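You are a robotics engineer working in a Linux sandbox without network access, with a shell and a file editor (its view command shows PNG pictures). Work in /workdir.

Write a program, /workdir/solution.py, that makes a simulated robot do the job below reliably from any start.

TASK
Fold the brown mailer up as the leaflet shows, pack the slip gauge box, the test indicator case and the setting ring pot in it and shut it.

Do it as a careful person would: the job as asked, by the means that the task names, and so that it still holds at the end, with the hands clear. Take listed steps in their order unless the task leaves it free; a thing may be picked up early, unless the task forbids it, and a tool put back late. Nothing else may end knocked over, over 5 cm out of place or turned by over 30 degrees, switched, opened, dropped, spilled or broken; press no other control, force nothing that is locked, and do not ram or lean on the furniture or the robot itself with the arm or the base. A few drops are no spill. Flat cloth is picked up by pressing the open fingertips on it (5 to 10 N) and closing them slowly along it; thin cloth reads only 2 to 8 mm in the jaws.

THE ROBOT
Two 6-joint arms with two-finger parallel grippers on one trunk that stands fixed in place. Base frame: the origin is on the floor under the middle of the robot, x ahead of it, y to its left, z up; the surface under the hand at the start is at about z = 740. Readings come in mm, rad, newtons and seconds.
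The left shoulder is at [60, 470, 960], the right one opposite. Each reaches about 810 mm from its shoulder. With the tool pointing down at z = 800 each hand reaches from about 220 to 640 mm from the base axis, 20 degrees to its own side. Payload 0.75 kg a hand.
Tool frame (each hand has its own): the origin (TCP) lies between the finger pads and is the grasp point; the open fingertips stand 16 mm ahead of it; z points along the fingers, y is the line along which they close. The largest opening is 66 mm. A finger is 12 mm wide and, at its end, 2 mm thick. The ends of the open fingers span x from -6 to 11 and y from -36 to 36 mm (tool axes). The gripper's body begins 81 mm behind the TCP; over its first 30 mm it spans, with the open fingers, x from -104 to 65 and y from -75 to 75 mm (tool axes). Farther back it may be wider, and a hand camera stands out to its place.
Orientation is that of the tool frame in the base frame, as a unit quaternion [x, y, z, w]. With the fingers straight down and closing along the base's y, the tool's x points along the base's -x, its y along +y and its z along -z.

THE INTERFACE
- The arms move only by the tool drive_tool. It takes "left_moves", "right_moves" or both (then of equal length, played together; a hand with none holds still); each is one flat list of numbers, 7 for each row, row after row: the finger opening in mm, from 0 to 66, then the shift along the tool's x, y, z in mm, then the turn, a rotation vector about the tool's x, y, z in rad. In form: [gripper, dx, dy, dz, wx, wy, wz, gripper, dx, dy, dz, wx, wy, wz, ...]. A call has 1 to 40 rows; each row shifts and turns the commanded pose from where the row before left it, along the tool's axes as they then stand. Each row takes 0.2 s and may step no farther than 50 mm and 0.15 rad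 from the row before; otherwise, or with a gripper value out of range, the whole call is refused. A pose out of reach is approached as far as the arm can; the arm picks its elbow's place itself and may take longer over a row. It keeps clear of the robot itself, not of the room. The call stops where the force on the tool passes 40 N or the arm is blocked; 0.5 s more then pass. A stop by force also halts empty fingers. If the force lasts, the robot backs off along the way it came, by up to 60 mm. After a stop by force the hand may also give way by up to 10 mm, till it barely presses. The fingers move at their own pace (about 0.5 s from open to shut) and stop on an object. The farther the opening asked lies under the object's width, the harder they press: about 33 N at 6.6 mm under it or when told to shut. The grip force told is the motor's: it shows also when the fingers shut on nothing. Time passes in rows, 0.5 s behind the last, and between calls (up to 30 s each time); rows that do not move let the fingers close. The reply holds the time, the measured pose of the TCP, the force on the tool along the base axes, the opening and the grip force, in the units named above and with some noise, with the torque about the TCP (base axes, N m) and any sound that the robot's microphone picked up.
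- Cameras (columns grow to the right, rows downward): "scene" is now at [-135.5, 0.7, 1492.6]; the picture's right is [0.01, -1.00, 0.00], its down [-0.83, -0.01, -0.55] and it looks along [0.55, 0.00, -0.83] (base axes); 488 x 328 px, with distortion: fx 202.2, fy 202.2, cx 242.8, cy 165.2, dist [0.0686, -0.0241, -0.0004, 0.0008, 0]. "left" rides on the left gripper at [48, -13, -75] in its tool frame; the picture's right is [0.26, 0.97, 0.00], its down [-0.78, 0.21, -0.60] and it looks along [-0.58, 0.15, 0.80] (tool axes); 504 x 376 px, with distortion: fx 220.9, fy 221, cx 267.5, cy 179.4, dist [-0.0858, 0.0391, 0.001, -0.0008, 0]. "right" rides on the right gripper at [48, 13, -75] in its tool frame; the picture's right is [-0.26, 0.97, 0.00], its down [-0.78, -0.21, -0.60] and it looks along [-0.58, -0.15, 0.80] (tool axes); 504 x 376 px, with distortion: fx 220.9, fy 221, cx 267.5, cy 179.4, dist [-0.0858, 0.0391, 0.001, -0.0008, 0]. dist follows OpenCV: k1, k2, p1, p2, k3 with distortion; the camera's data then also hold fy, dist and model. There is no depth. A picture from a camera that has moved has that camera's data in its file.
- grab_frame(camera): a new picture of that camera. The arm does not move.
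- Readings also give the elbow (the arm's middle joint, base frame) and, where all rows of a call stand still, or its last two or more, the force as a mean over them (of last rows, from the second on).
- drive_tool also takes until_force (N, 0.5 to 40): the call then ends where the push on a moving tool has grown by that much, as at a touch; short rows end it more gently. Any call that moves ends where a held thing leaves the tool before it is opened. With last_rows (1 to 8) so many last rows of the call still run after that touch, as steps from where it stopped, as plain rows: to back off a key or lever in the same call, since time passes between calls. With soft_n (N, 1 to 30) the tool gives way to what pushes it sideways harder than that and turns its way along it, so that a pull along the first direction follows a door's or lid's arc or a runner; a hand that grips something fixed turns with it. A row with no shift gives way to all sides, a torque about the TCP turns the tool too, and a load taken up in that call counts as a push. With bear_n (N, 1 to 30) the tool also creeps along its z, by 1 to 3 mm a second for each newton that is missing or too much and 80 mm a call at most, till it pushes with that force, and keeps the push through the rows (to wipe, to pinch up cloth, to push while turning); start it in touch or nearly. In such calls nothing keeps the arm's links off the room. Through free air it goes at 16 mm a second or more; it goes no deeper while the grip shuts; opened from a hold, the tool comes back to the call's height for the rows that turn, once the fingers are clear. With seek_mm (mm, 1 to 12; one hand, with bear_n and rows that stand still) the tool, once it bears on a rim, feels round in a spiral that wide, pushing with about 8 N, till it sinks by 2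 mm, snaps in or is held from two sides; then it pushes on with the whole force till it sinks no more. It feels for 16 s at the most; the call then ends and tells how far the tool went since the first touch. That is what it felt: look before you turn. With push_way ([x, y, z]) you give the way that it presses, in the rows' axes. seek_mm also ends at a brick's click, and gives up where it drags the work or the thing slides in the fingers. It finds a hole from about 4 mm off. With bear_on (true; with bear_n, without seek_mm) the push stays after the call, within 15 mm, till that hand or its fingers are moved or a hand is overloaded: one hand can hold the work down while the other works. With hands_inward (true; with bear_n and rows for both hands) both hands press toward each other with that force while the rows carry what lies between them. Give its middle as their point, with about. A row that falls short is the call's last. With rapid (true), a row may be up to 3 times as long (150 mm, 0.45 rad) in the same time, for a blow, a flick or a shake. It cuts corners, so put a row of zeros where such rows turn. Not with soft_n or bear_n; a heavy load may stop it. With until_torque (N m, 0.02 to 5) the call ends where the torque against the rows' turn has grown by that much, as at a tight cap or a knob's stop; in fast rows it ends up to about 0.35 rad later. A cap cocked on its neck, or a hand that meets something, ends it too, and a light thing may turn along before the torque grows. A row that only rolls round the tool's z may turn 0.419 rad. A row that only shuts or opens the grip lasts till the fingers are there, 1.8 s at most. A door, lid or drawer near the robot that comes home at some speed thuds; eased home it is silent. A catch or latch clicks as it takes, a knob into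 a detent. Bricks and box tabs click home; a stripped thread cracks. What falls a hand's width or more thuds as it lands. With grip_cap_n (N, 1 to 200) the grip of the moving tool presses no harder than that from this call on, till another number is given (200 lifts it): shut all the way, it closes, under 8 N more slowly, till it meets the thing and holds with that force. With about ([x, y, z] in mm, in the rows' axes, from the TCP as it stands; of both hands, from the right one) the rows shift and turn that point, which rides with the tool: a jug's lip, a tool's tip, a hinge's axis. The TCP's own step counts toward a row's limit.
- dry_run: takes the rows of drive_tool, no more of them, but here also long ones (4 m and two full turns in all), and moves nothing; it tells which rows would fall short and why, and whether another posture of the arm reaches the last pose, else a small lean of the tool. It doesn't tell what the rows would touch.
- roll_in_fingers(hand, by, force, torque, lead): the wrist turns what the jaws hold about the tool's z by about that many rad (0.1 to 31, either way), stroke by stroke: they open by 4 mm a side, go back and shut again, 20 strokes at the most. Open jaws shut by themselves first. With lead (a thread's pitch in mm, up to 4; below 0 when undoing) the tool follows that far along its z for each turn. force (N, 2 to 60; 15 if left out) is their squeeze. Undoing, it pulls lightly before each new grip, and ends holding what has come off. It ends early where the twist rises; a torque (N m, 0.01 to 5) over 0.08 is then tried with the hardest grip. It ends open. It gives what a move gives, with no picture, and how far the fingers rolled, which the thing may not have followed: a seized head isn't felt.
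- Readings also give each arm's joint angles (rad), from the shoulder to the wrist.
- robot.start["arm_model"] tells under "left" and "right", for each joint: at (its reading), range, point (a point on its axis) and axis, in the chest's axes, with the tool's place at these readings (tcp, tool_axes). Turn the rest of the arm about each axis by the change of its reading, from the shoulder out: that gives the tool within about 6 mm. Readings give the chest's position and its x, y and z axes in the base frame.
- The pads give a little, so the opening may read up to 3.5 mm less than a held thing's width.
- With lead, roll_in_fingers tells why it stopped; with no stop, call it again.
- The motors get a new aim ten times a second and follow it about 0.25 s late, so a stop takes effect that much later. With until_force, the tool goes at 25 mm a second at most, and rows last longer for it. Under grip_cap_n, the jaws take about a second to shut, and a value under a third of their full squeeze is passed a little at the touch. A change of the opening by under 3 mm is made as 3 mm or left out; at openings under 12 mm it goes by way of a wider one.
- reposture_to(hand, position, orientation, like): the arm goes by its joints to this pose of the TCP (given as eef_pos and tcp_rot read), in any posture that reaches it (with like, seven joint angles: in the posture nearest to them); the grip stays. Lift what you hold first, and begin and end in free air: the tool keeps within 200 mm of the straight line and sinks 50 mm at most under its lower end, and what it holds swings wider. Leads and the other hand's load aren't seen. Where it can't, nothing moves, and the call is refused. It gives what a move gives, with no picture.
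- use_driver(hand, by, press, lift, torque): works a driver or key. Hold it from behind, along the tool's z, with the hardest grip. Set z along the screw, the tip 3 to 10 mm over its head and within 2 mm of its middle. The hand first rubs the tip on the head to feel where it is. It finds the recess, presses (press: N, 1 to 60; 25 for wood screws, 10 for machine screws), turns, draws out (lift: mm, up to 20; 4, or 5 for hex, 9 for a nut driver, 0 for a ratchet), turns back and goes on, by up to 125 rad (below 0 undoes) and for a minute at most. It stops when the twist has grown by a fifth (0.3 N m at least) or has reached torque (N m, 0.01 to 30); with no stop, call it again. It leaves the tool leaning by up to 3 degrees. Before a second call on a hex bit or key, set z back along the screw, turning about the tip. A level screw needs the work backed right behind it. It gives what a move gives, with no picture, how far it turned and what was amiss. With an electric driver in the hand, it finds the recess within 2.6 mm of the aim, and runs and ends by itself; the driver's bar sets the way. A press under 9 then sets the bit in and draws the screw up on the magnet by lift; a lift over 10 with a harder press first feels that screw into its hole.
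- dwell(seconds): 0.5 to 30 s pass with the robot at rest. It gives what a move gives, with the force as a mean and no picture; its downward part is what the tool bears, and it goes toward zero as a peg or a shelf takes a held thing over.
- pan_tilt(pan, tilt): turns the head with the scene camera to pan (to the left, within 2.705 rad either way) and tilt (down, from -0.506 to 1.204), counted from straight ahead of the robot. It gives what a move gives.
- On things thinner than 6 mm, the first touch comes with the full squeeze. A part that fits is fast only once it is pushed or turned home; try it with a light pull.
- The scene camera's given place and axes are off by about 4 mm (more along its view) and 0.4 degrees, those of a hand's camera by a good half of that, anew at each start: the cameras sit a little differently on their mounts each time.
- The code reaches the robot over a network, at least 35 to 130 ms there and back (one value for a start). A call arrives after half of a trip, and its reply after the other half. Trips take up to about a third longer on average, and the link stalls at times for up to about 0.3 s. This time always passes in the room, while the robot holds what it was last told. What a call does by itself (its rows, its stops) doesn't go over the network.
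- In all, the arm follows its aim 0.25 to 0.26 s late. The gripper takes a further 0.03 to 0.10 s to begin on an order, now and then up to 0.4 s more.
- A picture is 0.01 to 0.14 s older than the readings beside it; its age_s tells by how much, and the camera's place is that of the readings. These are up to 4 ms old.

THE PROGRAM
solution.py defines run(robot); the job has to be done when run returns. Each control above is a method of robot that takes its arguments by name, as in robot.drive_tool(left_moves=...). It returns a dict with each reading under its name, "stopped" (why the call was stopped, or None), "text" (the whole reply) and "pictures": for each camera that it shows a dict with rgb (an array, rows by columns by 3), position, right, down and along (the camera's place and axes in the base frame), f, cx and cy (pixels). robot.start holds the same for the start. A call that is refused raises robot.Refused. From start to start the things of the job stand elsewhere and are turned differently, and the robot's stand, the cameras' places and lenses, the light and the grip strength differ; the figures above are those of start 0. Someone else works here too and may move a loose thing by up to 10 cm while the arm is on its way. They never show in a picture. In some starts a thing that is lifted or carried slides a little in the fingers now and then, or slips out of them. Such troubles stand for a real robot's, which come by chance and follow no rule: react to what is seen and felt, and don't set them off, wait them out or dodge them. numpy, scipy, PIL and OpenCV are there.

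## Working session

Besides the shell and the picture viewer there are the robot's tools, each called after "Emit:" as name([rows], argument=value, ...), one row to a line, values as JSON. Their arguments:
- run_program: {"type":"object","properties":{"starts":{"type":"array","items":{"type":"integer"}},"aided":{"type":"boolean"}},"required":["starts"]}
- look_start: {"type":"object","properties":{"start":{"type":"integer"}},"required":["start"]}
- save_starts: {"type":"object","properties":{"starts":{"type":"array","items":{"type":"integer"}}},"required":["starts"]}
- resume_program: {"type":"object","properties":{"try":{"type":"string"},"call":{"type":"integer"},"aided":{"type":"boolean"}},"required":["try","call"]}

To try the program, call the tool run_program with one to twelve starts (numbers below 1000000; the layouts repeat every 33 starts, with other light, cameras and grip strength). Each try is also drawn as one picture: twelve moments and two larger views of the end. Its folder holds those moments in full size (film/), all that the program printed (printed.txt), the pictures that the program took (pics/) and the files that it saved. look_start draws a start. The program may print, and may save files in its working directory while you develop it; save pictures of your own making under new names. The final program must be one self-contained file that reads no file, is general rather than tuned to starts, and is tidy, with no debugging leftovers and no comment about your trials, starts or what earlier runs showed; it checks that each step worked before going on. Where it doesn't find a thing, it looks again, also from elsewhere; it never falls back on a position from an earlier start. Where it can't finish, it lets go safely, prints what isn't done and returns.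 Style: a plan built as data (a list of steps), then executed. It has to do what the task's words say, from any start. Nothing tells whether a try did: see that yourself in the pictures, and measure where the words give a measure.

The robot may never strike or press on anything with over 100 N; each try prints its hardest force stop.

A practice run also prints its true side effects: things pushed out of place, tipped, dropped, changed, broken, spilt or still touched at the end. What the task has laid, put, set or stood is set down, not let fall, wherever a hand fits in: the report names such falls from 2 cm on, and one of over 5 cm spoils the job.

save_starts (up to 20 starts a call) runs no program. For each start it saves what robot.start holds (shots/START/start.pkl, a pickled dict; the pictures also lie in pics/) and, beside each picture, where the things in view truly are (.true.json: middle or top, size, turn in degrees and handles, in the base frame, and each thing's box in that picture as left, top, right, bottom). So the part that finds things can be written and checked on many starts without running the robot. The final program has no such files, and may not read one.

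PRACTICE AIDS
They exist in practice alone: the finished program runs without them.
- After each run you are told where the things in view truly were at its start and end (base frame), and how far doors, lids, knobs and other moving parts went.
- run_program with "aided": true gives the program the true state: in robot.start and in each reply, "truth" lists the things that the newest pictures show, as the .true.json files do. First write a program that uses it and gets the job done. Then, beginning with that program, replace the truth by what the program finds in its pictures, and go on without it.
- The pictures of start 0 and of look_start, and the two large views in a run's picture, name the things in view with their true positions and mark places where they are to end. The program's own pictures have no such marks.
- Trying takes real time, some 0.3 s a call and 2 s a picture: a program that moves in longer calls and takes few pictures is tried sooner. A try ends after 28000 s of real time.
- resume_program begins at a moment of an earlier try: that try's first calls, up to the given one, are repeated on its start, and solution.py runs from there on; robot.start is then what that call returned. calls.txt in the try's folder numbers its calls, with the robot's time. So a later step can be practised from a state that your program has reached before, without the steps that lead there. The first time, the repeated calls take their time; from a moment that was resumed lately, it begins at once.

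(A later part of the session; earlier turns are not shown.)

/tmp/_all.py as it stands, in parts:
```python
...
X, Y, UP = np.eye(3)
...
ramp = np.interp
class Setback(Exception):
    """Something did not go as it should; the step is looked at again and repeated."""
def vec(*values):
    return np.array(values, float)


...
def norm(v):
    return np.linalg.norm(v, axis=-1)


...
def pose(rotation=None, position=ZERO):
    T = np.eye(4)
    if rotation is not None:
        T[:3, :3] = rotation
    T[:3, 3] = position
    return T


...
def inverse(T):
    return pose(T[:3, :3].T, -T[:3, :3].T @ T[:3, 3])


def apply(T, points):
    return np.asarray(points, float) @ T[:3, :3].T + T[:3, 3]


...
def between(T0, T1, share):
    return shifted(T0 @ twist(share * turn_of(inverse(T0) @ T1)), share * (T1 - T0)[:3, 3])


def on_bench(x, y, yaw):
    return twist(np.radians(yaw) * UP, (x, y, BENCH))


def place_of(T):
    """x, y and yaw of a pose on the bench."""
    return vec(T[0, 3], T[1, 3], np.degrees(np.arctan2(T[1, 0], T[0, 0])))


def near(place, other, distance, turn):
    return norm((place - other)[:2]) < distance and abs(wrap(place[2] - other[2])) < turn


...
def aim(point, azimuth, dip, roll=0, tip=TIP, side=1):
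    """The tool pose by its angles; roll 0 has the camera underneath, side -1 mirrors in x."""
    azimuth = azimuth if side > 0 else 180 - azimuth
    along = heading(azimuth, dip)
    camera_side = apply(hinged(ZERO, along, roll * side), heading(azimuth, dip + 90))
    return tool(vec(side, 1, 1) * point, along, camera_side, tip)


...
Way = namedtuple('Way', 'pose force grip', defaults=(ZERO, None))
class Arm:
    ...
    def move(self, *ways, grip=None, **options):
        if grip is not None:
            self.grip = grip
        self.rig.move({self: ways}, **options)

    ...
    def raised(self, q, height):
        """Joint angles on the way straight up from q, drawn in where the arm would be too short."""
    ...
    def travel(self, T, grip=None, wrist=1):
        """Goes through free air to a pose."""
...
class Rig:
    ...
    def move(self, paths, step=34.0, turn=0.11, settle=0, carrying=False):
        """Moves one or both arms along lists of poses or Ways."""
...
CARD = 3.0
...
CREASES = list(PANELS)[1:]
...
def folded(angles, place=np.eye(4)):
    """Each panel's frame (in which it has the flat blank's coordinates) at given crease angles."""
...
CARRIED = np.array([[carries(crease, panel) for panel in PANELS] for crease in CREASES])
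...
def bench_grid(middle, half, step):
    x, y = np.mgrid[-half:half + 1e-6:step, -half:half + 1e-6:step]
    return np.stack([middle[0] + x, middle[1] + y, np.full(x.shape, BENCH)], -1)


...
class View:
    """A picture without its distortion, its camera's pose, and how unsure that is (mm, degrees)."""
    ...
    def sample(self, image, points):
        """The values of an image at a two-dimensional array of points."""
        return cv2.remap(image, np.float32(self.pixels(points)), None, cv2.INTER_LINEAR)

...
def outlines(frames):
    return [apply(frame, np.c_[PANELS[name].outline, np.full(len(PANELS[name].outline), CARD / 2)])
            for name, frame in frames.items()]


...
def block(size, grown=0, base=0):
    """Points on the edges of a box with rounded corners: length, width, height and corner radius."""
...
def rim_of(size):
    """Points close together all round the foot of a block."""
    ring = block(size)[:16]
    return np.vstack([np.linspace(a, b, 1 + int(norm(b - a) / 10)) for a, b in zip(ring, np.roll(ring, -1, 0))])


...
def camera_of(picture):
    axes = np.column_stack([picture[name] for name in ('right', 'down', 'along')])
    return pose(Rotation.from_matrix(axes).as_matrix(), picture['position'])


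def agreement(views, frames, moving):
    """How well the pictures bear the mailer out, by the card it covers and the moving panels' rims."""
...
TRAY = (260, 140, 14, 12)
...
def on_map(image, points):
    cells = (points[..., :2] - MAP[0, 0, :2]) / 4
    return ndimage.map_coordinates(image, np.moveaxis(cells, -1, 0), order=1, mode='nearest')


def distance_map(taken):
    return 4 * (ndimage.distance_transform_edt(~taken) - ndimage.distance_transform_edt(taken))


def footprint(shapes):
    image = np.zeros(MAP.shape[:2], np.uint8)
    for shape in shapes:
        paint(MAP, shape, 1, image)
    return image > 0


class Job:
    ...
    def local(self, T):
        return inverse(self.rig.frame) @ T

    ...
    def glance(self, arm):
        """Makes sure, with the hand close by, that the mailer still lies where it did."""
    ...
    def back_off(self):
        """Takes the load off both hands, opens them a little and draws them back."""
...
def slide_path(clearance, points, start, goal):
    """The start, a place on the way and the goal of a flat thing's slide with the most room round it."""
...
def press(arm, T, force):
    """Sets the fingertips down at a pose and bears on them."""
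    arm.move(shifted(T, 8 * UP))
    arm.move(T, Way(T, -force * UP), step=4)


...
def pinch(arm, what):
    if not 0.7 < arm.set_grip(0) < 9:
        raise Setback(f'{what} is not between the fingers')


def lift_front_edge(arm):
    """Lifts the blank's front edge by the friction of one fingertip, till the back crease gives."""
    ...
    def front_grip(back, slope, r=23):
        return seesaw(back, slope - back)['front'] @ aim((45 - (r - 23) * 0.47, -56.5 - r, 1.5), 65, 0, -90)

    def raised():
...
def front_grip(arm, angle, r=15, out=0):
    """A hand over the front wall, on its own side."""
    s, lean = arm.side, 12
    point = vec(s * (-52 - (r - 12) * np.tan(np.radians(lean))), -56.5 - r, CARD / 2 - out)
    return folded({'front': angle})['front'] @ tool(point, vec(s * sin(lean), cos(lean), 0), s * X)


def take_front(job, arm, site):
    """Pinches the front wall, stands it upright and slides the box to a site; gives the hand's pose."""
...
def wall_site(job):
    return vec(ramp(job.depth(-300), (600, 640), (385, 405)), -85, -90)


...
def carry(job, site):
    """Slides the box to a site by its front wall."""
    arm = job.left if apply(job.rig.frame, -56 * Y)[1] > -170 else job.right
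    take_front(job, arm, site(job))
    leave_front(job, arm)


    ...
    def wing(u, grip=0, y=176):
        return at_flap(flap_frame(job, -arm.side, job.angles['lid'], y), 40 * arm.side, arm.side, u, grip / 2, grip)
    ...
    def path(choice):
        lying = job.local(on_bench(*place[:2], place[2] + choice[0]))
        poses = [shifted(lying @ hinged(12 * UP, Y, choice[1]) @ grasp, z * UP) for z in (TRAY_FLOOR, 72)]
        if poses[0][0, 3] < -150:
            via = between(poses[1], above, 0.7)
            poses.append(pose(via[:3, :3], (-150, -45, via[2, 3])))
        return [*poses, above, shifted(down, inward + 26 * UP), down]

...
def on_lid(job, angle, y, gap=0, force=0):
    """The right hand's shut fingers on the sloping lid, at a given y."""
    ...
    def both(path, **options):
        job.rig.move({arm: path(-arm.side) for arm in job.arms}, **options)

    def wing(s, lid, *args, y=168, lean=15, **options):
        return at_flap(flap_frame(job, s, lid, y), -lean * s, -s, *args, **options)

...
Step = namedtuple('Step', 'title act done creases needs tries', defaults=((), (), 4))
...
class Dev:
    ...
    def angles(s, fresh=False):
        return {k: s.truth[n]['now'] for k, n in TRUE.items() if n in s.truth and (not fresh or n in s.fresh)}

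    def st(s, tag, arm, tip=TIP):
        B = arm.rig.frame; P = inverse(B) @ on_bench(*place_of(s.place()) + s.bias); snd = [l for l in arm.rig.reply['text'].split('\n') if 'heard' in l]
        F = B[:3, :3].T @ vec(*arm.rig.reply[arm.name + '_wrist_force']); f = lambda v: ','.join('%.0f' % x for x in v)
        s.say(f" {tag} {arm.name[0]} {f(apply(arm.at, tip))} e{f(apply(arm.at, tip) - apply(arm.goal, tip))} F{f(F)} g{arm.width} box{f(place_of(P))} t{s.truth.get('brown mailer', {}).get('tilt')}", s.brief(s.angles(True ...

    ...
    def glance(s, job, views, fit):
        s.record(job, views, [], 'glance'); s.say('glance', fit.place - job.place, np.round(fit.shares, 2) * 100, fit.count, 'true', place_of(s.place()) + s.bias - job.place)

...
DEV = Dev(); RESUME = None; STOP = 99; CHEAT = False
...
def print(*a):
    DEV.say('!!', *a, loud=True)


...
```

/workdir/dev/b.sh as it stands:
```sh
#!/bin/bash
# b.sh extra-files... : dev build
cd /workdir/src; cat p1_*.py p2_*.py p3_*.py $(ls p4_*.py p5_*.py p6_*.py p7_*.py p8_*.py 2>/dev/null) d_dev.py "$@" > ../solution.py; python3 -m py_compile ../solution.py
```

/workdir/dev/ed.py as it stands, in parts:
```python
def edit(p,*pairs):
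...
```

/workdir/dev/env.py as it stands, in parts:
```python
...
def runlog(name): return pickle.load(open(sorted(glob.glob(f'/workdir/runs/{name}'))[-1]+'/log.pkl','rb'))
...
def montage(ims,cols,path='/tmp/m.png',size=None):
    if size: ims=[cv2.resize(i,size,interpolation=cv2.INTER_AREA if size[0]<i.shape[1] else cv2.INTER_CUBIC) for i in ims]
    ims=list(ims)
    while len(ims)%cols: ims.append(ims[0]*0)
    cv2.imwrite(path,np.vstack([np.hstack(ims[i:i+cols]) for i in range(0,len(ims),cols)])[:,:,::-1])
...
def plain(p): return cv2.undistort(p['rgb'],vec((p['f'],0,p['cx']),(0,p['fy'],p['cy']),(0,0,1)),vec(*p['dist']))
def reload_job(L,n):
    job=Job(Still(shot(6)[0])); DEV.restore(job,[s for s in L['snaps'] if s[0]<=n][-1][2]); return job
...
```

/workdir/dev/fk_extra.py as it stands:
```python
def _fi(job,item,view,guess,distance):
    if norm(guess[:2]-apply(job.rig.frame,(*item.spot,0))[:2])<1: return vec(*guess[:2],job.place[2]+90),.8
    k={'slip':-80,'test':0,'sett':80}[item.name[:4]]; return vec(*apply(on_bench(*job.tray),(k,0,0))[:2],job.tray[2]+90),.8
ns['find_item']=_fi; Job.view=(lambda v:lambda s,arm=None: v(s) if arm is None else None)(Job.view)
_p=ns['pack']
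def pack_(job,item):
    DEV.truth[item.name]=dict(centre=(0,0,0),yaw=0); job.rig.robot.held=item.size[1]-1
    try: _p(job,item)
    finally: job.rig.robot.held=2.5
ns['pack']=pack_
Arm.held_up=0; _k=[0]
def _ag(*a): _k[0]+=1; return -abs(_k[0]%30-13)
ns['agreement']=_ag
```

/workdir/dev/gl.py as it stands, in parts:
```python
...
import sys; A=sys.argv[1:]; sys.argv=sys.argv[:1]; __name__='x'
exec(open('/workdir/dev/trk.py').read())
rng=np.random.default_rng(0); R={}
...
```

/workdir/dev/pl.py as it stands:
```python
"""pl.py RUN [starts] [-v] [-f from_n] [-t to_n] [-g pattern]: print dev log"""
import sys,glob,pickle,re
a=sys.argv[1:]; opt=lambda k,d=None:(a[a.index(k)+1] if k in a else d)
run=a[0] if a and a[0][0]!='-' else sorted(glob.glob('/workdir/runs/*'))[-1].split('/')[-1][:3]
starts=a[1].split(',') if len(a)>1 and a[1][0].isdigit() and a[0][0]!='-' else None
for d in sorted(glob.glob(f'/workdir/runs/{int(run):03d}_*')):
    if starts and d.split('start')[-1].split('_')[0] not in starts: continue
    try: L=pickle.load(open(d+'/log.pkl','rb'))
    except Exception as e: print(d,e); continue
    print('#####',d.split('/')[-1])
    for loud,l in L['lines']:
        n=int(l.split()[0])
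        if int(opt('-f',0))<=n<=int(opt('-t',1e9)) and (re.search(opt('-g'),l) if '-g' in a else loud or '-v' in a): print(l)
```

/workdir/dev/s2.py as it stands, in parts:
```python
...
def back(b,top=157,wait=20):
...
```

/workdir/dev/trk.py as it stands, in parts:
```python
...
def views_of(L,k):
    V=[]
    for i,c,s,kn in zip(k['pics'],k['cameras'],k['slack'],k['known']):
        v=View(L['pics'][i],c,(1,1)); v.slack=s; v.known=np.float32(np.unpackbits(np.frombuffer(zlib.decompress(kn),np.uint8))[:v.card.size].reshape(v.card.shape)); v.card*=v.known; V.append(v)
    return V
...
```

```bash
cd /workdir && cat dev/trk.py | head -40; cat dev/ed.py; cat dev/rs.py
```

```text
"""trk.py MODE [runs]: replay recorded looks through Job.track. MODE: rec (recorded prior), old (angles of the look before), far (moved)"""
import sys; args=sys.argv[1:]
exec(open('/workdir/dev/env.py').read())
for a in [a for a in args if '=' in a]: exec(a)
args=[a for a in args if '=' not in a]
def views_of(L,k):
    V=[]
    for i,c,s,kn in zip(k['pics'],k['cameras'],k['slack'],k['known']):
        v=View(L['pics'][i],c,(1,1)); v.slack=s; v.known=np.float32(np.unpackbits(np.frombuffer(zlib.decompress(kn),np.uint8))[:v.card.size].reshape(v.card.shape)); v.card*=v.known; V.append(v)
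    return V
if __name__=='__main__':
  mode=args[0]; rng=np.random.default_rng(1); job=Job(Still(shot(6)[0])); DEV.before=lambda *a:None; DEV.after=lambda j,f:setattr(DEV,'fit',f); N=bad=0; T=[]; E=[]
  for d in sorted(sum((glob.glob(f'/workdir/runs/{r}*') for r in args[1:]),[])):
    L=pickle.load(open(d+'/log.pkl','rb')); last={}
    for k in L['looks']:
        if k['kind']!='look': continue
        place,ang=k['true']; prev,last=last,ang
        if not k['creases'] and mode!='far' or not k['creased'] and rng.random()<.6: continue
        job.place=k['place']; job.angles=dict(k['angles']); job.creased=set(k['creased']); job.notes=k['notes']
        if 'stand the back' in k['tag']: k['creases']=k['creases']+['left back ear','right back ear']
        if 'back' in k['creased'] and k['angles']['back']>60: job.creased|={'left back ear','right back ear'}
        if mode=='old': job.angles.update({c:prev[c] for c in k['creases'] if c in prev})
        if mode=='far': a=rng.uniform(0,360); job.place=job.place+vec(cos(a),sin(a),0)*rng.uniform(25,100)+(0,0,rng.uniform(-20,20))
        V=views_of(L,k); t0=time.process_time(); ok=job.track(V,k['creases']); T.append(time.process_time()-t0); f=DEV.fit; e=f.place-place; e[2]=wrap(e[2])
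        fresh={c for c in ang if k['stamp'].get(TRUE[c],-9)>k['n']-5}
        ea={c:f.angles[c]-v for c,v in ang.items() if c in fresh and abs(f.angles[c]-v)>(6 if 'top' not in c and 'inner' not in c else 14)}; N+=1; E.append(e)
        if not ok or ea or norm(e[:2])>5 or abs(e[2])>2:
            bad+=1; print(d.split('/')[-1],k['n'],k['tag'],ok,e,np.round(f.shares,2)*100,' '.join(f'{SHORT[c]}={ang[c]:.0f}>{f.angles[c]:.0f}' for c in ea))
  print(mode,N,'bad',bad,'cpu mean %.1f max %.1f'%(np.mean(T),max(T)),'std',np.std(E,0))
def edit(p,*pairs):
    p='/workdir/src/'+__import__('glob').glob(p+'*',root_dir='/workdir/src')[0]; s=open(p).read()
    for a,b in zip(pairs[::2],pairs[1::2]):
        if isinstance(a,tuple):
            i=s.index(a[0]); j=s.index(a[1],i+1) if a[1] else len(s); s=s[:i]+b+s[j:]
        else:
            assert s.count(a)==1,(p,a,s.count(a)); s=s.replace(a,b)
    open(p,'w').write(s)
"""rs.py RUNGLOB:n|title[:STOP] ... [CHEAT=..]: build solution.py that resumes at those snaps (keyed by robot time)"""
import sys,glob,pickle,zlib,base64,subprocess
R={}; extra=[]
for a in sys.argv[1:]:
    if '=' in a: extra.append(a); continue
    g,k,*stop=a.split(':'); d=sorted(glob.glob('/workdir/runs/'+g))[-1]; L=pickle.load(open(d+'/log.pkl','rb'))
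    n,t,b=[s for s in L['snaps'] if (s[0]==int(k) if k.isdigit() else k in s[1])][-1 if k.isdigit() else 0]
    l=[l for l in L['log'] if l[0]<=n and 'time_s' in l[3]][-1]
    R[l[3]['time_s']]=(base64.b64encode(zlib.compress(b)),int(stop[0]) if stop else 99,l[0]); print(d.split('/')[-1],'call',l[0],t,l[3]['time_s'])
open('/tmp/extra.py','w').write(f"\nRESUME={R!r}\n"+''.join(x+'\n' for x in extra))
subprocess.run(['/workdir/dev/b.sh','/tmp/extra.py'])
```

```bash
cd /workdir && cat > /tmp/a.py <<'E'
import sys; sys.argv=sys.argv[:1]
exec(open('/workdir/dev/trk.py').read().split("if __name__")[0])
def seesaw(back, front, place):
    frames = folded({'back': back, 'front': front})
    return {name: place @ inverse(frames['back']) @ frame for name, frame in frames.items()}
for d in sorted(glob.glob('/workdir/runs/07[78]*')):
    L=pickle.load(open(d+'/log.pkl','rb'))
    for k in L['looks']:
        if k['kind']!='seesaw': continue
        V=views_of(L,k); P=on_bench(*k['place']); t0=time.process_time()
        sc=lambda b,s,f=0: agreement(V, seesaw(b,f,P@pose(None,s*Y)), ~CARRIED[CREASES.index('back')])
        a=max(range(0,60,2),key=lambda b:sc(b,0))
        b=max(itertools.product(range(0,45,3),range(-4,17,4)),key=lambda o:sc(*o))
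        print(d[-10:],k['true'][1]['back'],k['true'][1]['front'],place_of(inverse(P)@on_bench(*k['true'][0])),a,b,'%.1f'%(time.process_time()-t0))
E
python3 /tmp/a.py
```

```text
77_start33 23.2 0.8 [-0.1  5.7  0. ] 24 (15, 12) 0.5
77_start35 23.6 1.0 [-2.2  5.8  1. ] 24 (12, 16) 0.5
77_start37 23.9 0.9 [-0.7  4.5 -0.1] 24 (15, 12) 0.5
77_start38 24.0 0.9 [-1.4  6.2  0.1] 24 (12, 16) 0.5
77_start40 23.9 1.0 [-0.7  5.7  1. ] 24 (12, 16) 0.6
77_start41 23.6 1.0 [0.3 4.  0.9] 24 (21, 4) 0.5
77_start46 23.9 0.9 [-1.5  6.1 -0.1] 24 (24, 0) 0.5
78_start34 23.2 0.9 [0.2 5.2 0. ] 24 (15, 12) 0.5
78_start43 24.1 0.9 [0.5 6.3 0.1] 26 (12, 16) 0.5
78_start45 23.6 0.9 [-1.3  5.9 -0. ] 26 (12, 16) 0.5
78_start48 21.7 0.4 [-3.  12.4  0.9] 28 (18, 16) 0.5
78_start49 24.2 0.9 [-0.8  5.3  1. ] 24 (12, 16) 0.5
78_start50 23.5 0.8 [0.3 6.2 0. ] 24 (12, 16) 0.5
78_start51 24.3 0.8 [ 0.6  7.  -0.1] 26 (18, 12) 0.6
78_start52 24.4 1.0 [-1.9  5.1 -0. ] 24 (12, 16) 0.6
78_start53 23.9 0.8 [-0.1  5.4  0.1] 24 (12, 16) 0.6
78_start54 24.1 1.1 [-1.5  4.9  0. ] 24 (24, 0) 0.6
```

```bash
cd /workdir && cat > /tmp/e.py <<'E'
import sys; sys.path.insert(0,'/workdir/dev')
from ed import edit
edit('p6',
("    press(holder, hold, 20)\n    DEV.st('hold', holder)", "    DEV.st('pinch', arm)"),
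'''    try:
        press(holder, hold, 20)
        DEV.st('hold', holder)  #dev
        if job.angles['back'] < 14:
            lift_front_edge(arm)
        job.angles['back'] = back = raised()
        if back < 12:
            raise Setback('the front edge has slipped off the finger')
        slope = max(back + max(8, job.angles['front']), 32)
        arm.move(front_grip(back, slope, 75), front_grip(back, slope), grip=52)
        pinch(arm, 'the front wall')
    except Setback:
        job.back_off()
        holder.move(aim((10, 0, 90), 240, 62), aim((10, 0, CARD), 240, 62), grip=0, step=20)    # tips the base down
        raise
''',
"    job.angles.update(back=back, front=48)\n", "    job.angles['front'] = 48\n",
("def packing_site(job):", "def carry(job, site):"), "",
)
edit('p7',
"# Its size and its label's", "PACKING_SITE = vec(394, -15, -90)\n# Its size and its label's",
"def find_item(job", '''def shift_box(job, site):
    """Slides the box to a site between the open fingers of both hands."""
    def side(arm, x, z):
        return aim((x, 0, z), 180, 45, side=-arm.side)

    def squeezing(share, force):
        place = job.local(between(job.rig.frame, on_bench(*site), share))
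        return {arm: Way(place @ side(arm, 102, 20), force * arm.side * place[:3, 0]) for arm in job.arms}
    for arm in job.arms:
        arm.travel(side(arm, 140, 55), 66)
    job.glance(job.left)
    job.rig.move({arm: [side(arm, 118, 22), side(arm, 102, 20)] for arm in job.arms}, step=12)
    ways = [squeezing(share, 5) for share in np.linspace(0, 1, 6)] + [squeezing(1, 0)]
    job.rig.move({arm: [way[arm] for way in ways] for arm in job.arms}, step=12)
    job.place = site
    DEV.st('shifted', job.left)  #dev
    job.rig.move({arm: [side(arm, 118, 22), side(arm, 140, 55)] for arm in job.arms})


def find_item(job''',
"ramp(angle, (0, 70, 95), (10, n + 16, n + 4))", "ramp(angle, (0, 70, 102, 112), (10, n + 17, n + 17, n + 4))",
"(55, 65, 75, 90, 100, 112)", "(55, 65, 75, 90, 102, 112)",
"wing(-arm.side, start, 100, 15, 30, bent[-arm.side]).pose, 30 * UP), 30, wrist=-1)", "wing(-arm.side, start, 100, 22, 44, bent[-arm.side]).pose, 30 * UP), 44, wrist=-1)",
"[wing(s, start, u, 15, 30, bent[s]) for u in (60, 12)]", "[wing(s, start, u, 22, 44, bent[s]) for u in (60, 12)]",
"    def bend(angles):\n        both(lambda s: [wing(s, ramp(max(angles.values()), (60, 90), (10, 2)), 12, turn=a) for a in np.linspace(bent[s], angles[s], 7)[1:]])\n        bent.update(angles)\n",
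'''
    def bend(angles):
        lid = 2 if max(angles.values()) > 90 else 10
        both(lambda s: [wing(s, lid, 12, turn=a) for a in np.linspace(bent[s], angles[s], 7)[1:]])
        bent.update(angles)

    def lower(angle, force):
        job.right.move(on_lid(job, angle, -5, 0, force), step=10)
        DEV.st('lower', job.right)  #dev
        if job.right.held_up > 8:
            job.angles.update({'lid': 14, 'left wing': 62, 'right wing': 62})
            raise Setback('a wing has caught on its wall')
''',
"    job.right.move(on_lid(job, 46, -5, 0, 2), step=12)\n    DEV.st('handed', job.right)  #dev\n", "    lower(46, 2)\n",
"    job.right.move(*(on_lid(job, a, -5, 0, 3) for a in (52, 62, 72)), step=10)\n", "    for angle in (56, 72):\n        lower(angle, 3)\n",
("def in_trays_way", "def return_tray"), '''def in_trays_way(job):
    """How far the box has to go to the right, so that the tray can come back."""
    box = apply(job.rig.frame, block((200, 116, 0, 0)))
    return box[:, 1].max() + 35 - apply(on_bench(*job.tray_home), block(TRAY))[:, 1].min()


def clear_tray_home(job):
    shift_box(job, vec(PACKING_SITE[0], job.place[1] - in_trays_way(job) - 10, -90))


''')
edit('p8',
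("def placing(", "FLAT = "), '''FOR_WALLS = Step('turn the box to face the robot', lambda job: carry(job, wall_site(job)),
                 lambda job: near(job.place, wall_site(job), 45, 10), ['front'])
FOR_PACKING = Step('bring the box to the middle', lambda job: shift_box(job, PACKING_SITE),
                   lambda job: near(job.place, PACKING_SITE, 16, 5))
''',
"carry(job, lambda job: job.flat_site)", "carry(job, job.flat_site)",
"LID_PARTS, [FOR_PACKING], 2)", "LID_PARTS, [FOR_PACKING], 3)",
"push_box", "clear_tray_home")
edit('p6',"take_front(job, arm, site(job))","take_front(job, arm, site)")
E
python3 /tmp/e.py && dev/b.sh && cat dev/fk.py
```

```text
"""offline dry run of solution.py from saved starts: fk.py START... ; vision is faked after the survey"""
import sys,pickle,json,glob,numpy as np,os
ns={}; exec(compile(open('/workdir/solution.py').read(),'/workdir/solution.py','exec'),ns); globals().update({k:v for k,v in ns.items() if k[0]!='_' and k!='print'})
class Fake:
    class Refused(Exception): pass
    def __init__(s,n):
        s.start=pickle.load(open(f'/workdir/shots/{n}/start.pkl','rb')); s.true={t['name']:t for c in ('left','right','scene') for t in json.load(open(f'/workdir/shots/{n}/pics/000_{c}.true.json'))['things']}
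        s.pic=s.start['pictures']['scene']
        for f in glob.glob(f'/workdir/runs/*_start{n}/log.pkl')[::-1]:
            if f.split('/')[-2]>='069':
                L=pickle.load(open(f,'rb'))
                if L['pics'] and L['pics'][0]['cam']=='scene' and L['pics'][0]['n']<8: s.pic=L['pics'][0]; break
        s.rig=Rig(s); s.q={a.name:a.reading() for a in s.rig.arms}; s.T={a.name:a.forward(a.reading()) for a in s.rig.arms}; s.g={'left':66,'right':66}; s.t=0; s.worst={}; s.job=None
    def rep(s):
        r=dict(s.start,stopped=None,text='heard: click',time_s=round(s.t,1))
        for a in s.rig.arms:
            h=a.name; q=a.solve(s.T[h],s.q[h])
            if q is None: raise RuntimeError('cmd unreachable')
            if np.abs(q-s.q[h]).max()>.5: DEV.say('JUMP',h,q,s.q[h],loud=True)
            s.q[h]=q; r[h+'_joint angles']=np.insert(q,2,0); r[h+'_eef_pos']=s.T[h][:3,3]; r[h+'_grip_width']=max(s.g[h],s.held)
        return r
    held=2.5
    def check(s):
        B=[a.balls(s.q[a.name],s.g[a.name]) for a in s.rig.arms]; A=np.vstack(B); c=A[:,:3]
        d=dict(stand=(np.hypot(np.maximum(c[:,0]-165,0),np.maximum(c[:,2]-850,0))-A[:,3]).min(),arms=(norm(B[0][:,None,:3]-B[1][:,:3])-B[0][:,None,3]-B[1][:,3]).min(),
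               bench=min((b[8:,2]-b[8:,3]).min() for b in B)-BENCH,lim=100*min(a.margin(s.q[a.name]) for a in s.rig.arms))
        if s.job.leaflet is not None: d['leaf']=(s.job.leaflet_distance(c)-A[:,3]).min()
        for k,v in d.items():
            if v<min(s.worst.get((DEV.tag,k),99),4): s.worst[DEV.tag,k]=v
    def drive_tool(s,**k):
        R={h:np.reshape(k.get(h+'_moves',[]),(-1,7)) for h in ('left','right')}
        for i in range(max(map(len,R.values()))):
            for h in R:
                if len(R[h]):
                    row=R[h][i]; assert np.linalg.norm(row[1:4])<=50 and np.linalg.norm(row[4:])<=0.15,(h,row)
                    s.T[h]=s.T[h]@twist(row[4:],row[1:4]); s.g[h]=row[0]
            s.rep(); s.check()
        s.t+=.5+max(len(v) for a,v in k.items() if 'moves' in a)/35
        return s.rep()
    def reposture_to(s,hand,position,orientation,like):
        s.T[hand]=pose(Rotation.from_quat(orientation).as_matrix(),position); s.q[hand]=np.delete(np.array(like),2); s.t+=3; return s.rep()
    def grab_frame(s,camera): s.t+=.3; return dict(text='',pictures={camera:s.pic if camera=='scene' else s.start['pictures'][camera]})
    def dwell(s,seconds): s.t+=seconds; return s.rep()
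    def __getattr__(s,n): return lambda **k: s.rep()
def look(job,creases=()):
    for a in job.arms: job.withdraw(a)
    return [None]*3
def cal(job): job.rounds.append(job.place)
Job.look=look; Job.glance=lambda *a,**k:None; ns['find_tray']=lambda *a:None; ns['cover']=lambda *a:0
ns['PLAN'][:]=[p._replace(act=cal) if p.act==Job.calibrate else p for p in PLAN]
DEV.angles=lambda f=0:dict(back=24); DEV.before=lambda *a:None; DEV.save=lambda:None; DEV.trouble=lambda j:None
_i=Job.__init__
def init(j,r): _i(j,r); r.job=j
Job.__init__=init
if os.path.exists('/workdir/dev/fk_extra.py'): exec(open('/workdir/dev/fk_extra.py').read())
v='-v' in sys.argv
for n in [int(a) for a in sys.argv[1:] if a!='-v'] or range(33):
    DEV.__init__(); F=Fake(n); run(F); j=F.job
    print(n,'t %.0f'%F.t,'leaf',j.leaflet,'tray',j.tray_home,j.tray_away,'drags',sum('== slide the blank' in l for _,l in DEV.lines),{k[0][-12:]+':'+k[1]:round(x) for k,x in F.worst.items()})
    for loud,l in DEV.lines:
        if v and loud or '!!' in l and 'is folded' not in l or 'JUMP' in l or 'Trace' in l: print('    ',l)
```

```bash
cd /workdir && cat dev/fk_extra.py; (python3 dev/fk.py $(seq 0 16) > /tmp/f1.txt 2>&1 & python3 dev/fk.py $(seq 17 32) > /tmp/f2.txt 2>&1; wait); cat /tmp/f1.txt /tmp/f2.txt | cut -c1-260
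```

```text
def _fi(job,item,view,guess,distance):
    if norm(guess[:2]-apply(job.rig.frame,(*item.spot,0))[:2])<1: return vec(*guess[:2],job.place[2]+90),.8
    k={'slip':-80,'test':0,'sett':80}[item.name[:4]]; return vec(*apply(on_bench(*job.tray),(k,0,0))[:2],job.tray[2]+90),.8
ns['find_item']=_fi; Job.view=(lambda v:lambda s,arm=None: v(s) if arm is None else None)(Job.view)
_p=ns['pack']
def pack_(job,item):
    DEV.truth[item.name]=dict(centre=(0,0,0),yaw=0); job.rig.robot.held=item.size[1]-1
    try: _p(job,item)
    finally: job.rig.robot.held=2.5
ns['pack']=pack_
Arm.held_up=0; _k=[0]
def _ag(*a): _k[0]+=1; return -abs(_k[0]%30-13)
ns['agreement']=_ag
0 t 741 leaf [ 770. -230.   -4.] tray [439.7 136.   91. ] [394. 360. 180.] drags 3 {'back wall up:bench': -4, 'ings in and :stand': 3}
1 t 738 leaf [ 635. -255.   -4.] tray [444.3  84.7 171.5] [340. 360. 180.] drags 3 {'blank betwee:arms': -4, 'back wall up:bench': -5, 'ings in and :stand': 3}
2 t 739 leaf [ 730. -285.    2.] tray [512.   63.7 168. ] [388. 360. 180.] drags 3 {'back wall up:bench': -4, 'ings in and :stand': 3}
3 t 723 leaf [ 685. -185.  -10.] tray [449.   12.3 176. ] [334. 324. 180.] drags 2 {'back wall up:bench': -4, 'ings in and :stand': 3}
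4 t 744 leaf [ 740. -280.   -2.] tray [491.   40.3 177.5] [388. 360. 180.] drags 3 {'back wall up:bench': -3, 'ings in and :stand': 3}
5 t 739 leaf [ 830. -225.    0.] tray [474.7  59.    3. ] [388. 360.   0.] drags 3 {'blank betwee:arms': -5, 'back wall up:bench': -3, 'ings in and :stand': 3}
6 t 741 leaf [ 640. -145.  -16.] tray [360.3  21.7 176. ] [286. 324. 180.] drags 3 {'back wall up:bench': -3, 'back wall up:leaf': 1, 'ings in and :stand': 3}
7 t 723 leaf [725.  15.  30.] tray [484.  136.  174.5] [376. 360. 180.] drags 2 {'back wall up:bench': -5, 'ings in and :stand': 3}
8 t 722 leaf [740. -35. -16.] tray [379.  182.7  83. ] [382. 360.   0.] drags 2 {'back wall up:bench': -1, 'ings in and :stand': 3}
9 t 710 leaf [705. -75.   6.] tray [474.7 222.3 176. ] [382. 360. 180.] drags 2 {'back wall up:bench': -2, 'ings in and :stand': 3}
10 t 719 leaf [880.  15. -20.] tray [481.7 171.    1.5] [388. 360.   0.] drags 2 {'back wall up:bench': -2, 'ings in and :stand': 3}
11 t 727 leaf [ 740. -300.  -16.] tray [421.   40.3   1.5] [388. 318.   0.] drags 2 {'back wall up:bench': -5, 'ings in and :stand': 3}
12 t 725 leaf [ 670. -150.  -10.] tray [411.7 140.7   4.5] [334. 360.   0.] drags 2 {'back wall up:bench': -3, 'ings in and :stand': 3}
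13 t 757 leaf [ 720. -280.  -12.] tray [397.7  96.3 112. ] [388. 336. 180.] drags 4 {'back wall up:bench': 1, 'ings in and :stand': 3}
14 t 704 leaf [670.   0.   0.] tray [502.7 208.3 169.5] [340. 360. 180.] drags 2 {'back wall up:bench': -3, 'ings in and :stand': 3}
15 t 737 leaf [ 790. -175.    4.] tray [442.  101.  110.5] [400. 336. 180.] drags 3 {'back wall up:bench': -4, 'ings in and :stand': 3}
16 t 719 leaf [ 665. -175.   16.] tray [418.7 168.7   8. ] [346. 360.   0.] drags 2 {'back wall up:bench': -3, 'ings in and :stand': 3}
17 t 719 leaf [ 820. -100.   10.] tray [411.7 131.3  -1.5] [388. 360.   0.] drags 2 {'back wall up:bench': -5, 'ings in and :stand': 3}
18 t 744 leaf [ 755. -295.   20.] tray [449.   82.3   3. ] [388. 360.   0.] drags 3 {'back wall up:bench': -1, 'ings in and :stand': 3}
19 t 722 leaf [745. -70.  12.] tray [507.3 129.  169.5] [388. 360. 180.] drags 2 {'back wall up:bench': -3, 'ings in and :stand': 3}
20 t 727 leaf [895. -65.  -2.] tray [432.7 147.7  59. ] [376. 360.   0.] drags 2 {'back wall up:bench': -3, 'ings in and :stand': 3}
21 t 755 leaf [ 670. -210.   10.] tray [477.  59.   0.] [352. 360.   0.] drags 4 {'back wall up:bench': -2, 'ings in and :stand': 3}
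22 t 738 leaf [845. -70.  10.] tray [507.3 131.3   5. ] [388. 360.   0.] drags 3 {'back wall up:bench': -5, 'ings in and :stand': 3}
23 t 735 leaf [ 665. -120.  -10.] tray [467.7 152.3 173. ] [334. 360. 180.] drags 3 {'back wall up:bench': -4, 'ings in and :stand': 3}
24 t 708 leaf [805.  40.  10.] tray [474.7 238.7  -3. ] [382. 360.   0.] drags 2 {'back wall up:bench': -5, 'ings in and :stand': 3}
25 t 746 leaf [ 745. -295.    4.] tray [397.7  45.  177.5] [334. 360. 180.] drags 4 {'back wall up:bench': -4, 'ings in and :stand': 3}
26 t 718 leaf [700. -35.   6.] tray [502.7 227.  177.5] [340. 360. 180.] drags 3 {'back wall up:bench': 0, 'ings in and :stand': 3}
27 t 733 leaf [ 665. -270.   -4.] tray [372.   63.7   3.5] [328. 360.   0.] drags 3 {'back wall up:bench': -4, 'ings in and :stand': 3}
28 t 725 leaf [750.  20.   0.] tray [432.7 255.   73.5] [388. 420.  90.] drags 2 {'back wall up:bench': -3, 'ings in and :stand': 3}
29 t 703 leaf [ 700. -190.  -16.] tray [477.  210.7 161.5] [388. 360. 180.] drags 1 {'back wall up:bench': -2, 'ings in and :stand': 3}
30 t 737 leaf [ 735. -215.   -2.] tray [435.  159.3   6.5] [394. 360.   0.] drags 3 {'back wall up:bench': -2, 'ings in and :stand': 3}
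31 t 740 leaf [ 760. -150.    8.] tray [528.3  59.    5. ] [388. 360.   0.] drags 3 {'back wall up:bench': -5, 'ings in and :stand': 3}
32 t 723 leaf [790. -40.  20.] tray [498.  105.7 168. ] [358. 366. 180.] drags 2 {'back wall up:bench': -5, 'ings in and :stand': 3}
```

```bash
cd /workdir && cat > /tmp/a.py <<'E'
exec(open('/workdir/dev/env.py').read())
L=runlog('078_start34'); last={}
for n,name,k,r,*_ in L['log']:
    for t in r.get('truth') or []:
        if 'plug' in t['name'] or t['name']=='outgoing tray':
            c=vec(*t['centre'][:2],t['yaw'])
            if t['name'] not in last or norm(c-last[t['name']])>3: print(n,name,t['name'],c,t.get('size'),r.get('left_eef_pos')); last[t['name']]=c
print([(s[0],s[1]) for s in L['snaps']])
E
python3 /tmp/a.py | cut -c1-900 | head -50
```

```text
2 reposture_to black banana plug [ 502. -575.  -90.] [12.0, 12.0, 46.0] [331.8, 560.4, 1036.0]
2 reposture_to black banana plug [ 502. -615.  -90.] [12.0, 12.0, 46.0] [331.8, 560.4, 1036.0]
2 reposture_to green banana plug [ 502. -660.  -90.] [12.0, 12.0, 46.0] [331.8, 560.4, 1036.0]
2 reposture_to green banana plug [ 502. -700.  -90.] [12.0, 12.0, 46.0] [331.8, 560.4, 1036.0]
3 pan_tilt black banana plug [ 502. -575.  -90.] [12.0, 12.0, 46.0] [331.7, 560.4, 1036.0]
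3 pan_tilt black banana plug [ 502. -615.  -90.] [12.0, 12.0, 46.0] [331.7, 560.4, 1036.0]
3 pan_tilt green banana plug [ 502. -660.  -90.] [12.0, 12.0, 46.0] [331.7, 560.4, 1036.0]
3 pan_tilt green banana plug [ 502. -700.  -90.] [12.0, 12.0, 46.0] [331.7, 560.4, 1036.0]
4 dwell black banana plug [ 502. -575.  -90.] [12.0, 12.0, 46.0] [331.7, 559.9, 1035.9]
4 dwell black banana plug [ 502. -615.  -90.] [12.0, 12.0, 46.0] [331.7, 559.9, 1035.9]
4 dwell green banana plug [ 502. -660.  -90.] [12.0, 12.0, 46.0] [331.7, 559.9, 1035.9]
4 dwell green banana plug [ 502. -700.  -90.] [12.0, 12.0, 46.0] [331.7, 559.9, 1035.9]
5 grab_frame black banana plug [ 502. -575.  -90.] [12.0, 12.0, 46.0] None
5 grab_frame black banana plug [ 502. -615.  -90.] [12.0, 12.0, 46.0] None
5 grab_frame green banana plug [ 502. -660.  -90.] [12.0, 12.0, 46.0] None
5 grab_frame green banana plug [ 502. -700.  -90.] [12.0, 12.0, 46.0] None
6 drive_tool outgoing tray [444.  86. -98.] [140.0, 260.0, 14.0] [286.3, -122.5, 954.2]
67 drive_tool red banana plug [502. 195. -90.] [12.0, 12.0, 46.0] [460.3, 149.6, 804.9]
67 drive_tool red banana plug [502. 235. -90.] [12.0, 12.0, 46.0] [460.3, 149.6, 804.9]
67 drive_tool yellow banana plug [502. 280. -90.] [12.0, 12.0, 46.0] [460.3, 149.6, 804.9]
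67 drive_tool yellow banana plug [502. 320. -90.] [12.0, 12.0, 46.0] [460.3, 149.6, 804.9]
68 drive_tool red banana plug [502. 195. -90.] [12.0, 12.0, 46.0] [459.2, 150.4, 772.1]
68 drive_tool red banana plug [502. 235. -90.] [12.0, 12.0, 46.0] [459.2, 150.4, 772.1]
68 drive_tool yellow banana plug [502. 280. -90.] [12.0, 12.0, 46.0] [459.2, 150.4, 772.1]
68 drive_tool yellow banana plug [502. 320. -90.] [12.0, 12.0, 46.0] [459.2, 150.4, 772.1]
69 drive_tool red banana plug [502. 195. -90.] [12.0, 12.0, 46.0] [457.0, 149.9, 762.3]
69 drive_tool red banana plug [502. 235. -90.] [12.0, 12.0, 46.0] [457.0, 149.9, 762.3]
69 drive_tool yellow banana plug [502. 280. -90.] [12.0, 12.0, 46.0] [457.0, 149.9, 762.3]
69 drive_tool yellow banana plug [502. 320. -90.] [12.0, 12.0, 46.0] [457.0, 149.9, 762.3]
70 drive_tool red banana plug [502. 195. -90.] [12.0, 12.0, 46.0] [456.7, 150.1, 761.0]
70 drive_tool red banana plug [502. 235. -90.] [12.0, 12.0, 46.0] [456.7, 150.1, 761.0]
70 drive_tool yellow banana plug [502. 280. -90.] [12.0, 12.0, 46.0] [456.7, 150.1, 761.0]
70 drive_tool yellow banana plug [502. 320. -90.] [12.0, 12.0, 46.0] [456.7, 150.1, 761.0]
71 drive_tool outgoing tray [363. 363. -92.] [140.0, 260.0, 14.0] [370.1, 430.8, 762.2]
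71 drive_tool yellow banana plug [ 515.  360. -113.] [12.0, 12.0, 46.0] [370.1, 430.8, 762.2]
71 drive_tool yellow banana plug [ 514.  296. -106.] [12.0, 12.0, 46.0] [370.1, 430.8, 762.2]
71 drive_tool red banana plug [502. 195. -90.] [12.0, 12.0, 46.0] [370.1, 430.8, 762.2]
72 drive_tool yellow banana plug [ 515.  360. -113.] [12.0, 12.0, 46.0] [370.6, 431.4, 762.9]
72 drive_tool yellow banana plug [ 514.  296. -106.] [12.0, 12.0, 46.0] [370.6, 431.4, 762.9]
72 drive_tool red banana plug [502. 235. -90.] [12.0, 12.0, 46.0] [370.6, 431.4, 762.9]
72 drive_tool red banana plug [502. 195. -90.] [12.0, 12.0, 46.0] [370.6, 431.4, 762.9]
73 drive_tool yellow banana plug [ 515.  360. -113.] [12.0, 12.0, 46.0] [368.6, 432.1, 834.9]
73 drive_tool yellow banana plug [ 514.  296. -106.] [12.0, 12.0, 46.0] [368.6, 432.1, 834.9]
73 drive_tool red banana plug [502. 235. -90.] [12.0, 12.0, 46.0] [368.6, 432.1, 834.9]
73 drive_tool red banana plug [502. 195. -90.] [12.0, 12.0, 46.0] [368.6, 432.1, 834.9]
108 drive_tool red banana plug [502. 235. -90.] [12.0, 12.0, 46.0] [401.1, 41.3, 814.2]
113 drive_tool red banana plug [502. 195. -90.] [12.0, 12.0, 46.0] [503.5, 66.4, 762.3]
139 drive_tool red banana plug [502. 235. -90.] [12.0, 12.0, 46.0] [465.4, 81.1, 923.0]
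140 dwell red banana plug [502. 195. -90.] [12.0, 12.0, 46.0] [464.6, 80.9, 922.9]
140 dwell red banana plug [502. 235. -90.] [12.0, 12.0, 46.0] [464.6, 80.9, 922.9]
```

```bash
cd /workdir && for r in 077 078; do python3 dev/pl.py $r -g '^\d+ +(tray|survey|slid)' | cut -c1-100; done | awk '/#####/{printf "\n%s ",$2;next}{$1="";printf "%s |",$0}' | sed -E 's/ +/ /g; s/ e[-0-9,]+ F[-0-9,]+ g[0-9.]+ box[^|]*//g' | cut -c1-420
```

```text
077_start33 survey [437.3 140.7 91. ] 0.80 [440.0, 142.0, 747.0] | tray [442. 157. 91.] 0.83 [440.0, 142.0, 747.0] | slid l -667,-147,3| tray [402. 364.7 180. ] 0.44 [402.0, 352.0, 747.0] | tray [404.3 362.3 180. ] 0.50 [402.0, 352.0, 747.0] | slid l -284,110,3| tray [446.7 166.3 92.5] 0.85 [442.0, 157.0, 747.0] |
077_start34 survey [458.3 87. 173. ] 0.83 None | tray [442. 89.3 173. ] 0.83 [444.0, 86.0, 747.0] | slid l -621,296,6| tray [358. 363.7 177. ] 0.45 [362.0, 362.0, 747.0] |
077_start35 survey [507.3 63.7 168. ] 0.86 None | tray [495.7 61.3 168. ] 0.84 [499.0, 58.0, 747.0] | slid l -765,105,4| tray [390.3 357.7 180. ] 0.60 [394.0, 356.0, 747.0] | tray [390.3 357.7 180. ] 0.65 [394.0, 356.0, 747.0] | slid l -315,117,3| tray [493.3 63.7 166.5] 0.87 [498.0, 61.0, 747.0] |
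077_start37 survey [486.3 35.7 -3. ] 0.80 None | tray [493.3 33.3 -3. ] 0.81 [487.0, 37.0, 747.0] | slid l -674,17,5| tray [388. 362.3 0. ] 0.57 [381.0, 363.0, 747.0] | tray [388. 360. 0.] 0.63 [381.0, 363.0, 747.0] | slid l -297,108,5| tray [498. 33.3 -3. ] 0.86 [493.0, 37.0, 747.0] |
077_start38 survey [479.3 54.3 1.5] 0.84 [475.0, 61.0, 747.0] | tray [486.3 68.3 3. ] 0.85 [475.0, 61.0, 747.0] | slid l -724,77,4| tray [385.7 362.3 0. ] 0.51 [377.0, 356.0, 747.0] | tray [385.7 360. 0. ] 0.56 [377.0, 356.0, 747.0] | slid l -293,89,4| tray [484. 68.3 1.5] 0.89 [473.0, 62.0, 747.0] |
077_start40 survey [488.7 136. 174.5] 0.79 [487.0, 136.0, 747.0] | tray [484. 138.3 174.5] 0.79 [487.0, 136.0, 747.0] | slid l -571,117,3| tray [386.7 364.7 180. ] 0.80 [391.0, 364.0, 747.0] |
077_start41 survey [374.3 180.3 85. ] 0.86 [382.0, 180.0, 747.0] | tray [383.7 178. 83.5] 0.86 [382.0, 180.0, 747.0] | slid l -360,-408,5| tray [364.3 364.7 1.5] 0.75 [362.0, 364.0, 747.0] | tray [366.7 362.3 1.5] 0.78 [362.0, 364.0, 747.0] | slid l -280,56,5| tray [383.7 185. 83.5] 0.90 [379.0, 188.0, 747.0] |
077_start46 survey [376.7 82.3 112. ] 0.76 [384.0, 94.0, 747.0] | tray [379. 101. 112.] 0.79 [384.0, 94.0, 747.0] | slid l -574,86,4| tray [389. 259. 178.5] 0.51 [393.0, 250.0, 747.0] |
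078_start34 survey [458.3 87. 173. ] 0.83 None | tray [442. 89.3 173. ] 0.83 [444.0, 86.0, 747.0] | slid l -622,296,6| tray [360.3 363.7 180. ] 0.45 [363.0, 363.0, 747.0] | tray [358. 366. 180.] 0.49 [363.0, 363.0, 747.0] | slid l -295,61,4| tray [442. 87. 171.5] 0.89 [447.0, 84.0, 747.0] |
078_start43 survey [484. 182.7 3. ] 0.85 None | tray [479.3 175.7 3. ] 0.85 [483.0, 175.0, 747.0] | slid l -428,9,6| tray [385.7 355.3 0. ] 0.69 [392.0, 358.0, 747.0] | tray [385.7 357.7 0. ] 0.73 [392.0, 358.0, 747.0] | slid l -294,80,6| tray [481.7 175.7 1.5] 0.89 [486.0, 174.0, 747.0] |
078_start45 survey [416.3 133.7 3. ] 0.83 [410.0, 133.0, 747.0] | tray [404.7 133.7 3. ] 0.85 [410.0, 133.0, 747.0] | slid l -633,-191,6| tray [344.7 360. 0. ] 0.71 [348.0, 357.0, 747.0] | tray [344.7 360. -1.5] 0.75 [348.0, 357.0, 747.0] | slid l -289,7,5| tray [400. 129. 1.5] 0.90 [404.0, 128.0, 747.0] |
078_start48 survey [435. 96.3 110.5] 0.83 [436.0, 94.0, 747.0] | tray [435. 96.3 110.5] 0.83 [436.0, 94.0, 747.0] | slid l -621,-293,6| tray [403.3 328.7 180. ] 0.43 [403.0, 327.0, 747.0] |
078_start49 survey [404.7 171. 9.5] 0.80 [411.0, 172.0, 747.0] | tray [414. 171. 9.5] 0.80 [411.0, 172.0, 747.0] | slid l -563,15,5| tray [331.7 362.3 0. ] 0.73 [328.0, 360.0, 747.0] | tray [334. 362.3 0. ] 0.78 [329.0, 360.0, 747.0] | slid l -303,7,4| tray [414. 173.3 9.5] 0.89 [411.0, 173.0, 747.0] |
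078_start50 survey [409.3 131.3 -1.5] 0.80 [405.0, 133.0, 747.0] | tray [404.7 133.7 -1.5] 0.80 [405.0, 133.0, 747.0] | slid l -418,-158,4| tray [390.3 362.3 0. ] 0.85 [391.0, 361.0, 747.0] | tray [392.7 362.3 0. ] 0.89 [391.0, 361.0, 747.0] | slid l -291,21,5| tray [400. 136. -1.5] 0.88 [404.0, 134.0, 747.0] |
078_start51 survey [446.7 89.3 0. ] 0.73 [445.0, 90.0, 747.0] | tray [439.7 94. 3. ] 0.76 [445.0, 90.0, 747.0] | slid l -562,-41,6| tray [379.7 242.3 0. ] 0.54 [388.0, 238.0, 747.0] |
078_start52 survey [507.3 124.3 169.5] 0.83 [503.0, 135.0, 747.0] | tray [505. 133.7 169.5] 0.82 [503.0, 135.0, 747.0] | slid l -626,126,4| tray [379.7 360. 180. ] 0.75 [379.0, 359.0, 747.0] | tray [379.7 360. 180. ] 0.82 [379.0, 359.0, 747.0] | slid l -310,125,4| tray [505. 136. 169.5] 0.88 [504.0, 136.0, 747.0] |
078_start53 survey [428. 150. 59.] 0.86 [427.0, 140.0, 747.0] | tray [430.3 145.3 59. ] 0.86 [427.0, 140.0, 747.0] | slid l -370,-310,5| tray [391.7 362.3 0. ] 0.49 [389.0, 360.0, 747.0] | tray [391.7 362.3 0. ] 0.55 [390.0, 360.0, 747.0] | slid l -259,101,5| tray [430.3 145.3 59. ] 0.91 [427.0, 142.0, 747.0] |
078_start54 survey [472.3 63.7 0. ] 0.82 [471.0, 62.0, 747.0] | tray [474.7 59. 0. ] 0.83 [471.0, 62.0, 747.0] | slid l -715,-80,5| tray [331.7 357.7 0. ] 0.48 [327.0, 363.0, 747.0] | tray [331.7 357.7 0. ] 0.54 [327.0, 363.0, 747.0] | slid l -280,85,4| tray [477. 52. -1.5] 0.89 [472.0, 58.0, 747.0] |
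```

```bash
cd /workdir && cat > /tmp/a.py <<'E'
exec(open('/workdir/dev/env.py').read())
L=runlog('078_start34'); job=reload_job(L,62)
print(job.tray,job.tray_away)
for n,name,k,r,*_ in L['log']:
    if 66<=n<=73:
        print(n,r['left_eef_pos'],r['left_grip_width'],r['left_wrist_force'],[ (t['centre'],t['yaw']) for t in r.get('truth') or [] if t['name']=='outgoing tray'])
mailer = distance_map(footprint(outlines(folded(job.angles, job.rig.frame))))
path=slide_path(np.minimum(job.clutter, mailer + 20), rim_of(TRAY), job.tray, job.tray_away); print(path)
p=L['pics'][0]; v=View(p,camera_of(p),(1,1)); G=bench_grid((450,150),350,1)
im=np.uint8(v.sample(np.float32(plain(p)),G)); im[(abs(on_map(job.clutter,G))<2)]=(255,0,0)
for a,b in zip(path,path[1:]):
  for pl in np.linspace(a,b,4):
    o=apply(on_bench(*pl),block(TRAY)[:16]); cv2.polylines(im,[np.int32(o[:,1::-1]-G[0,0,1::-1])],True,(0,255,0),1)
montage([im[::-1,::-1].copy()],1)
E
python3 /tmp/a.py | cut -c1-900 | head -50
```

```text
[458.3  87.  173. ] [358. 366. 180.]Traceback (most recent call last):
  File "/tmp/a.py", line 6, in <module>
    print(n,r['left_eef_pos'],r['left_grip_width'],r['left_wrist_force'],[ (t['centre'],t['yaw']) for t in r.get('truth') or [] if t['name']=='outgoing tray'])
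            ~^^^^^^^^^^^^^^^^
KeyError: 'left_eef_pos'
```

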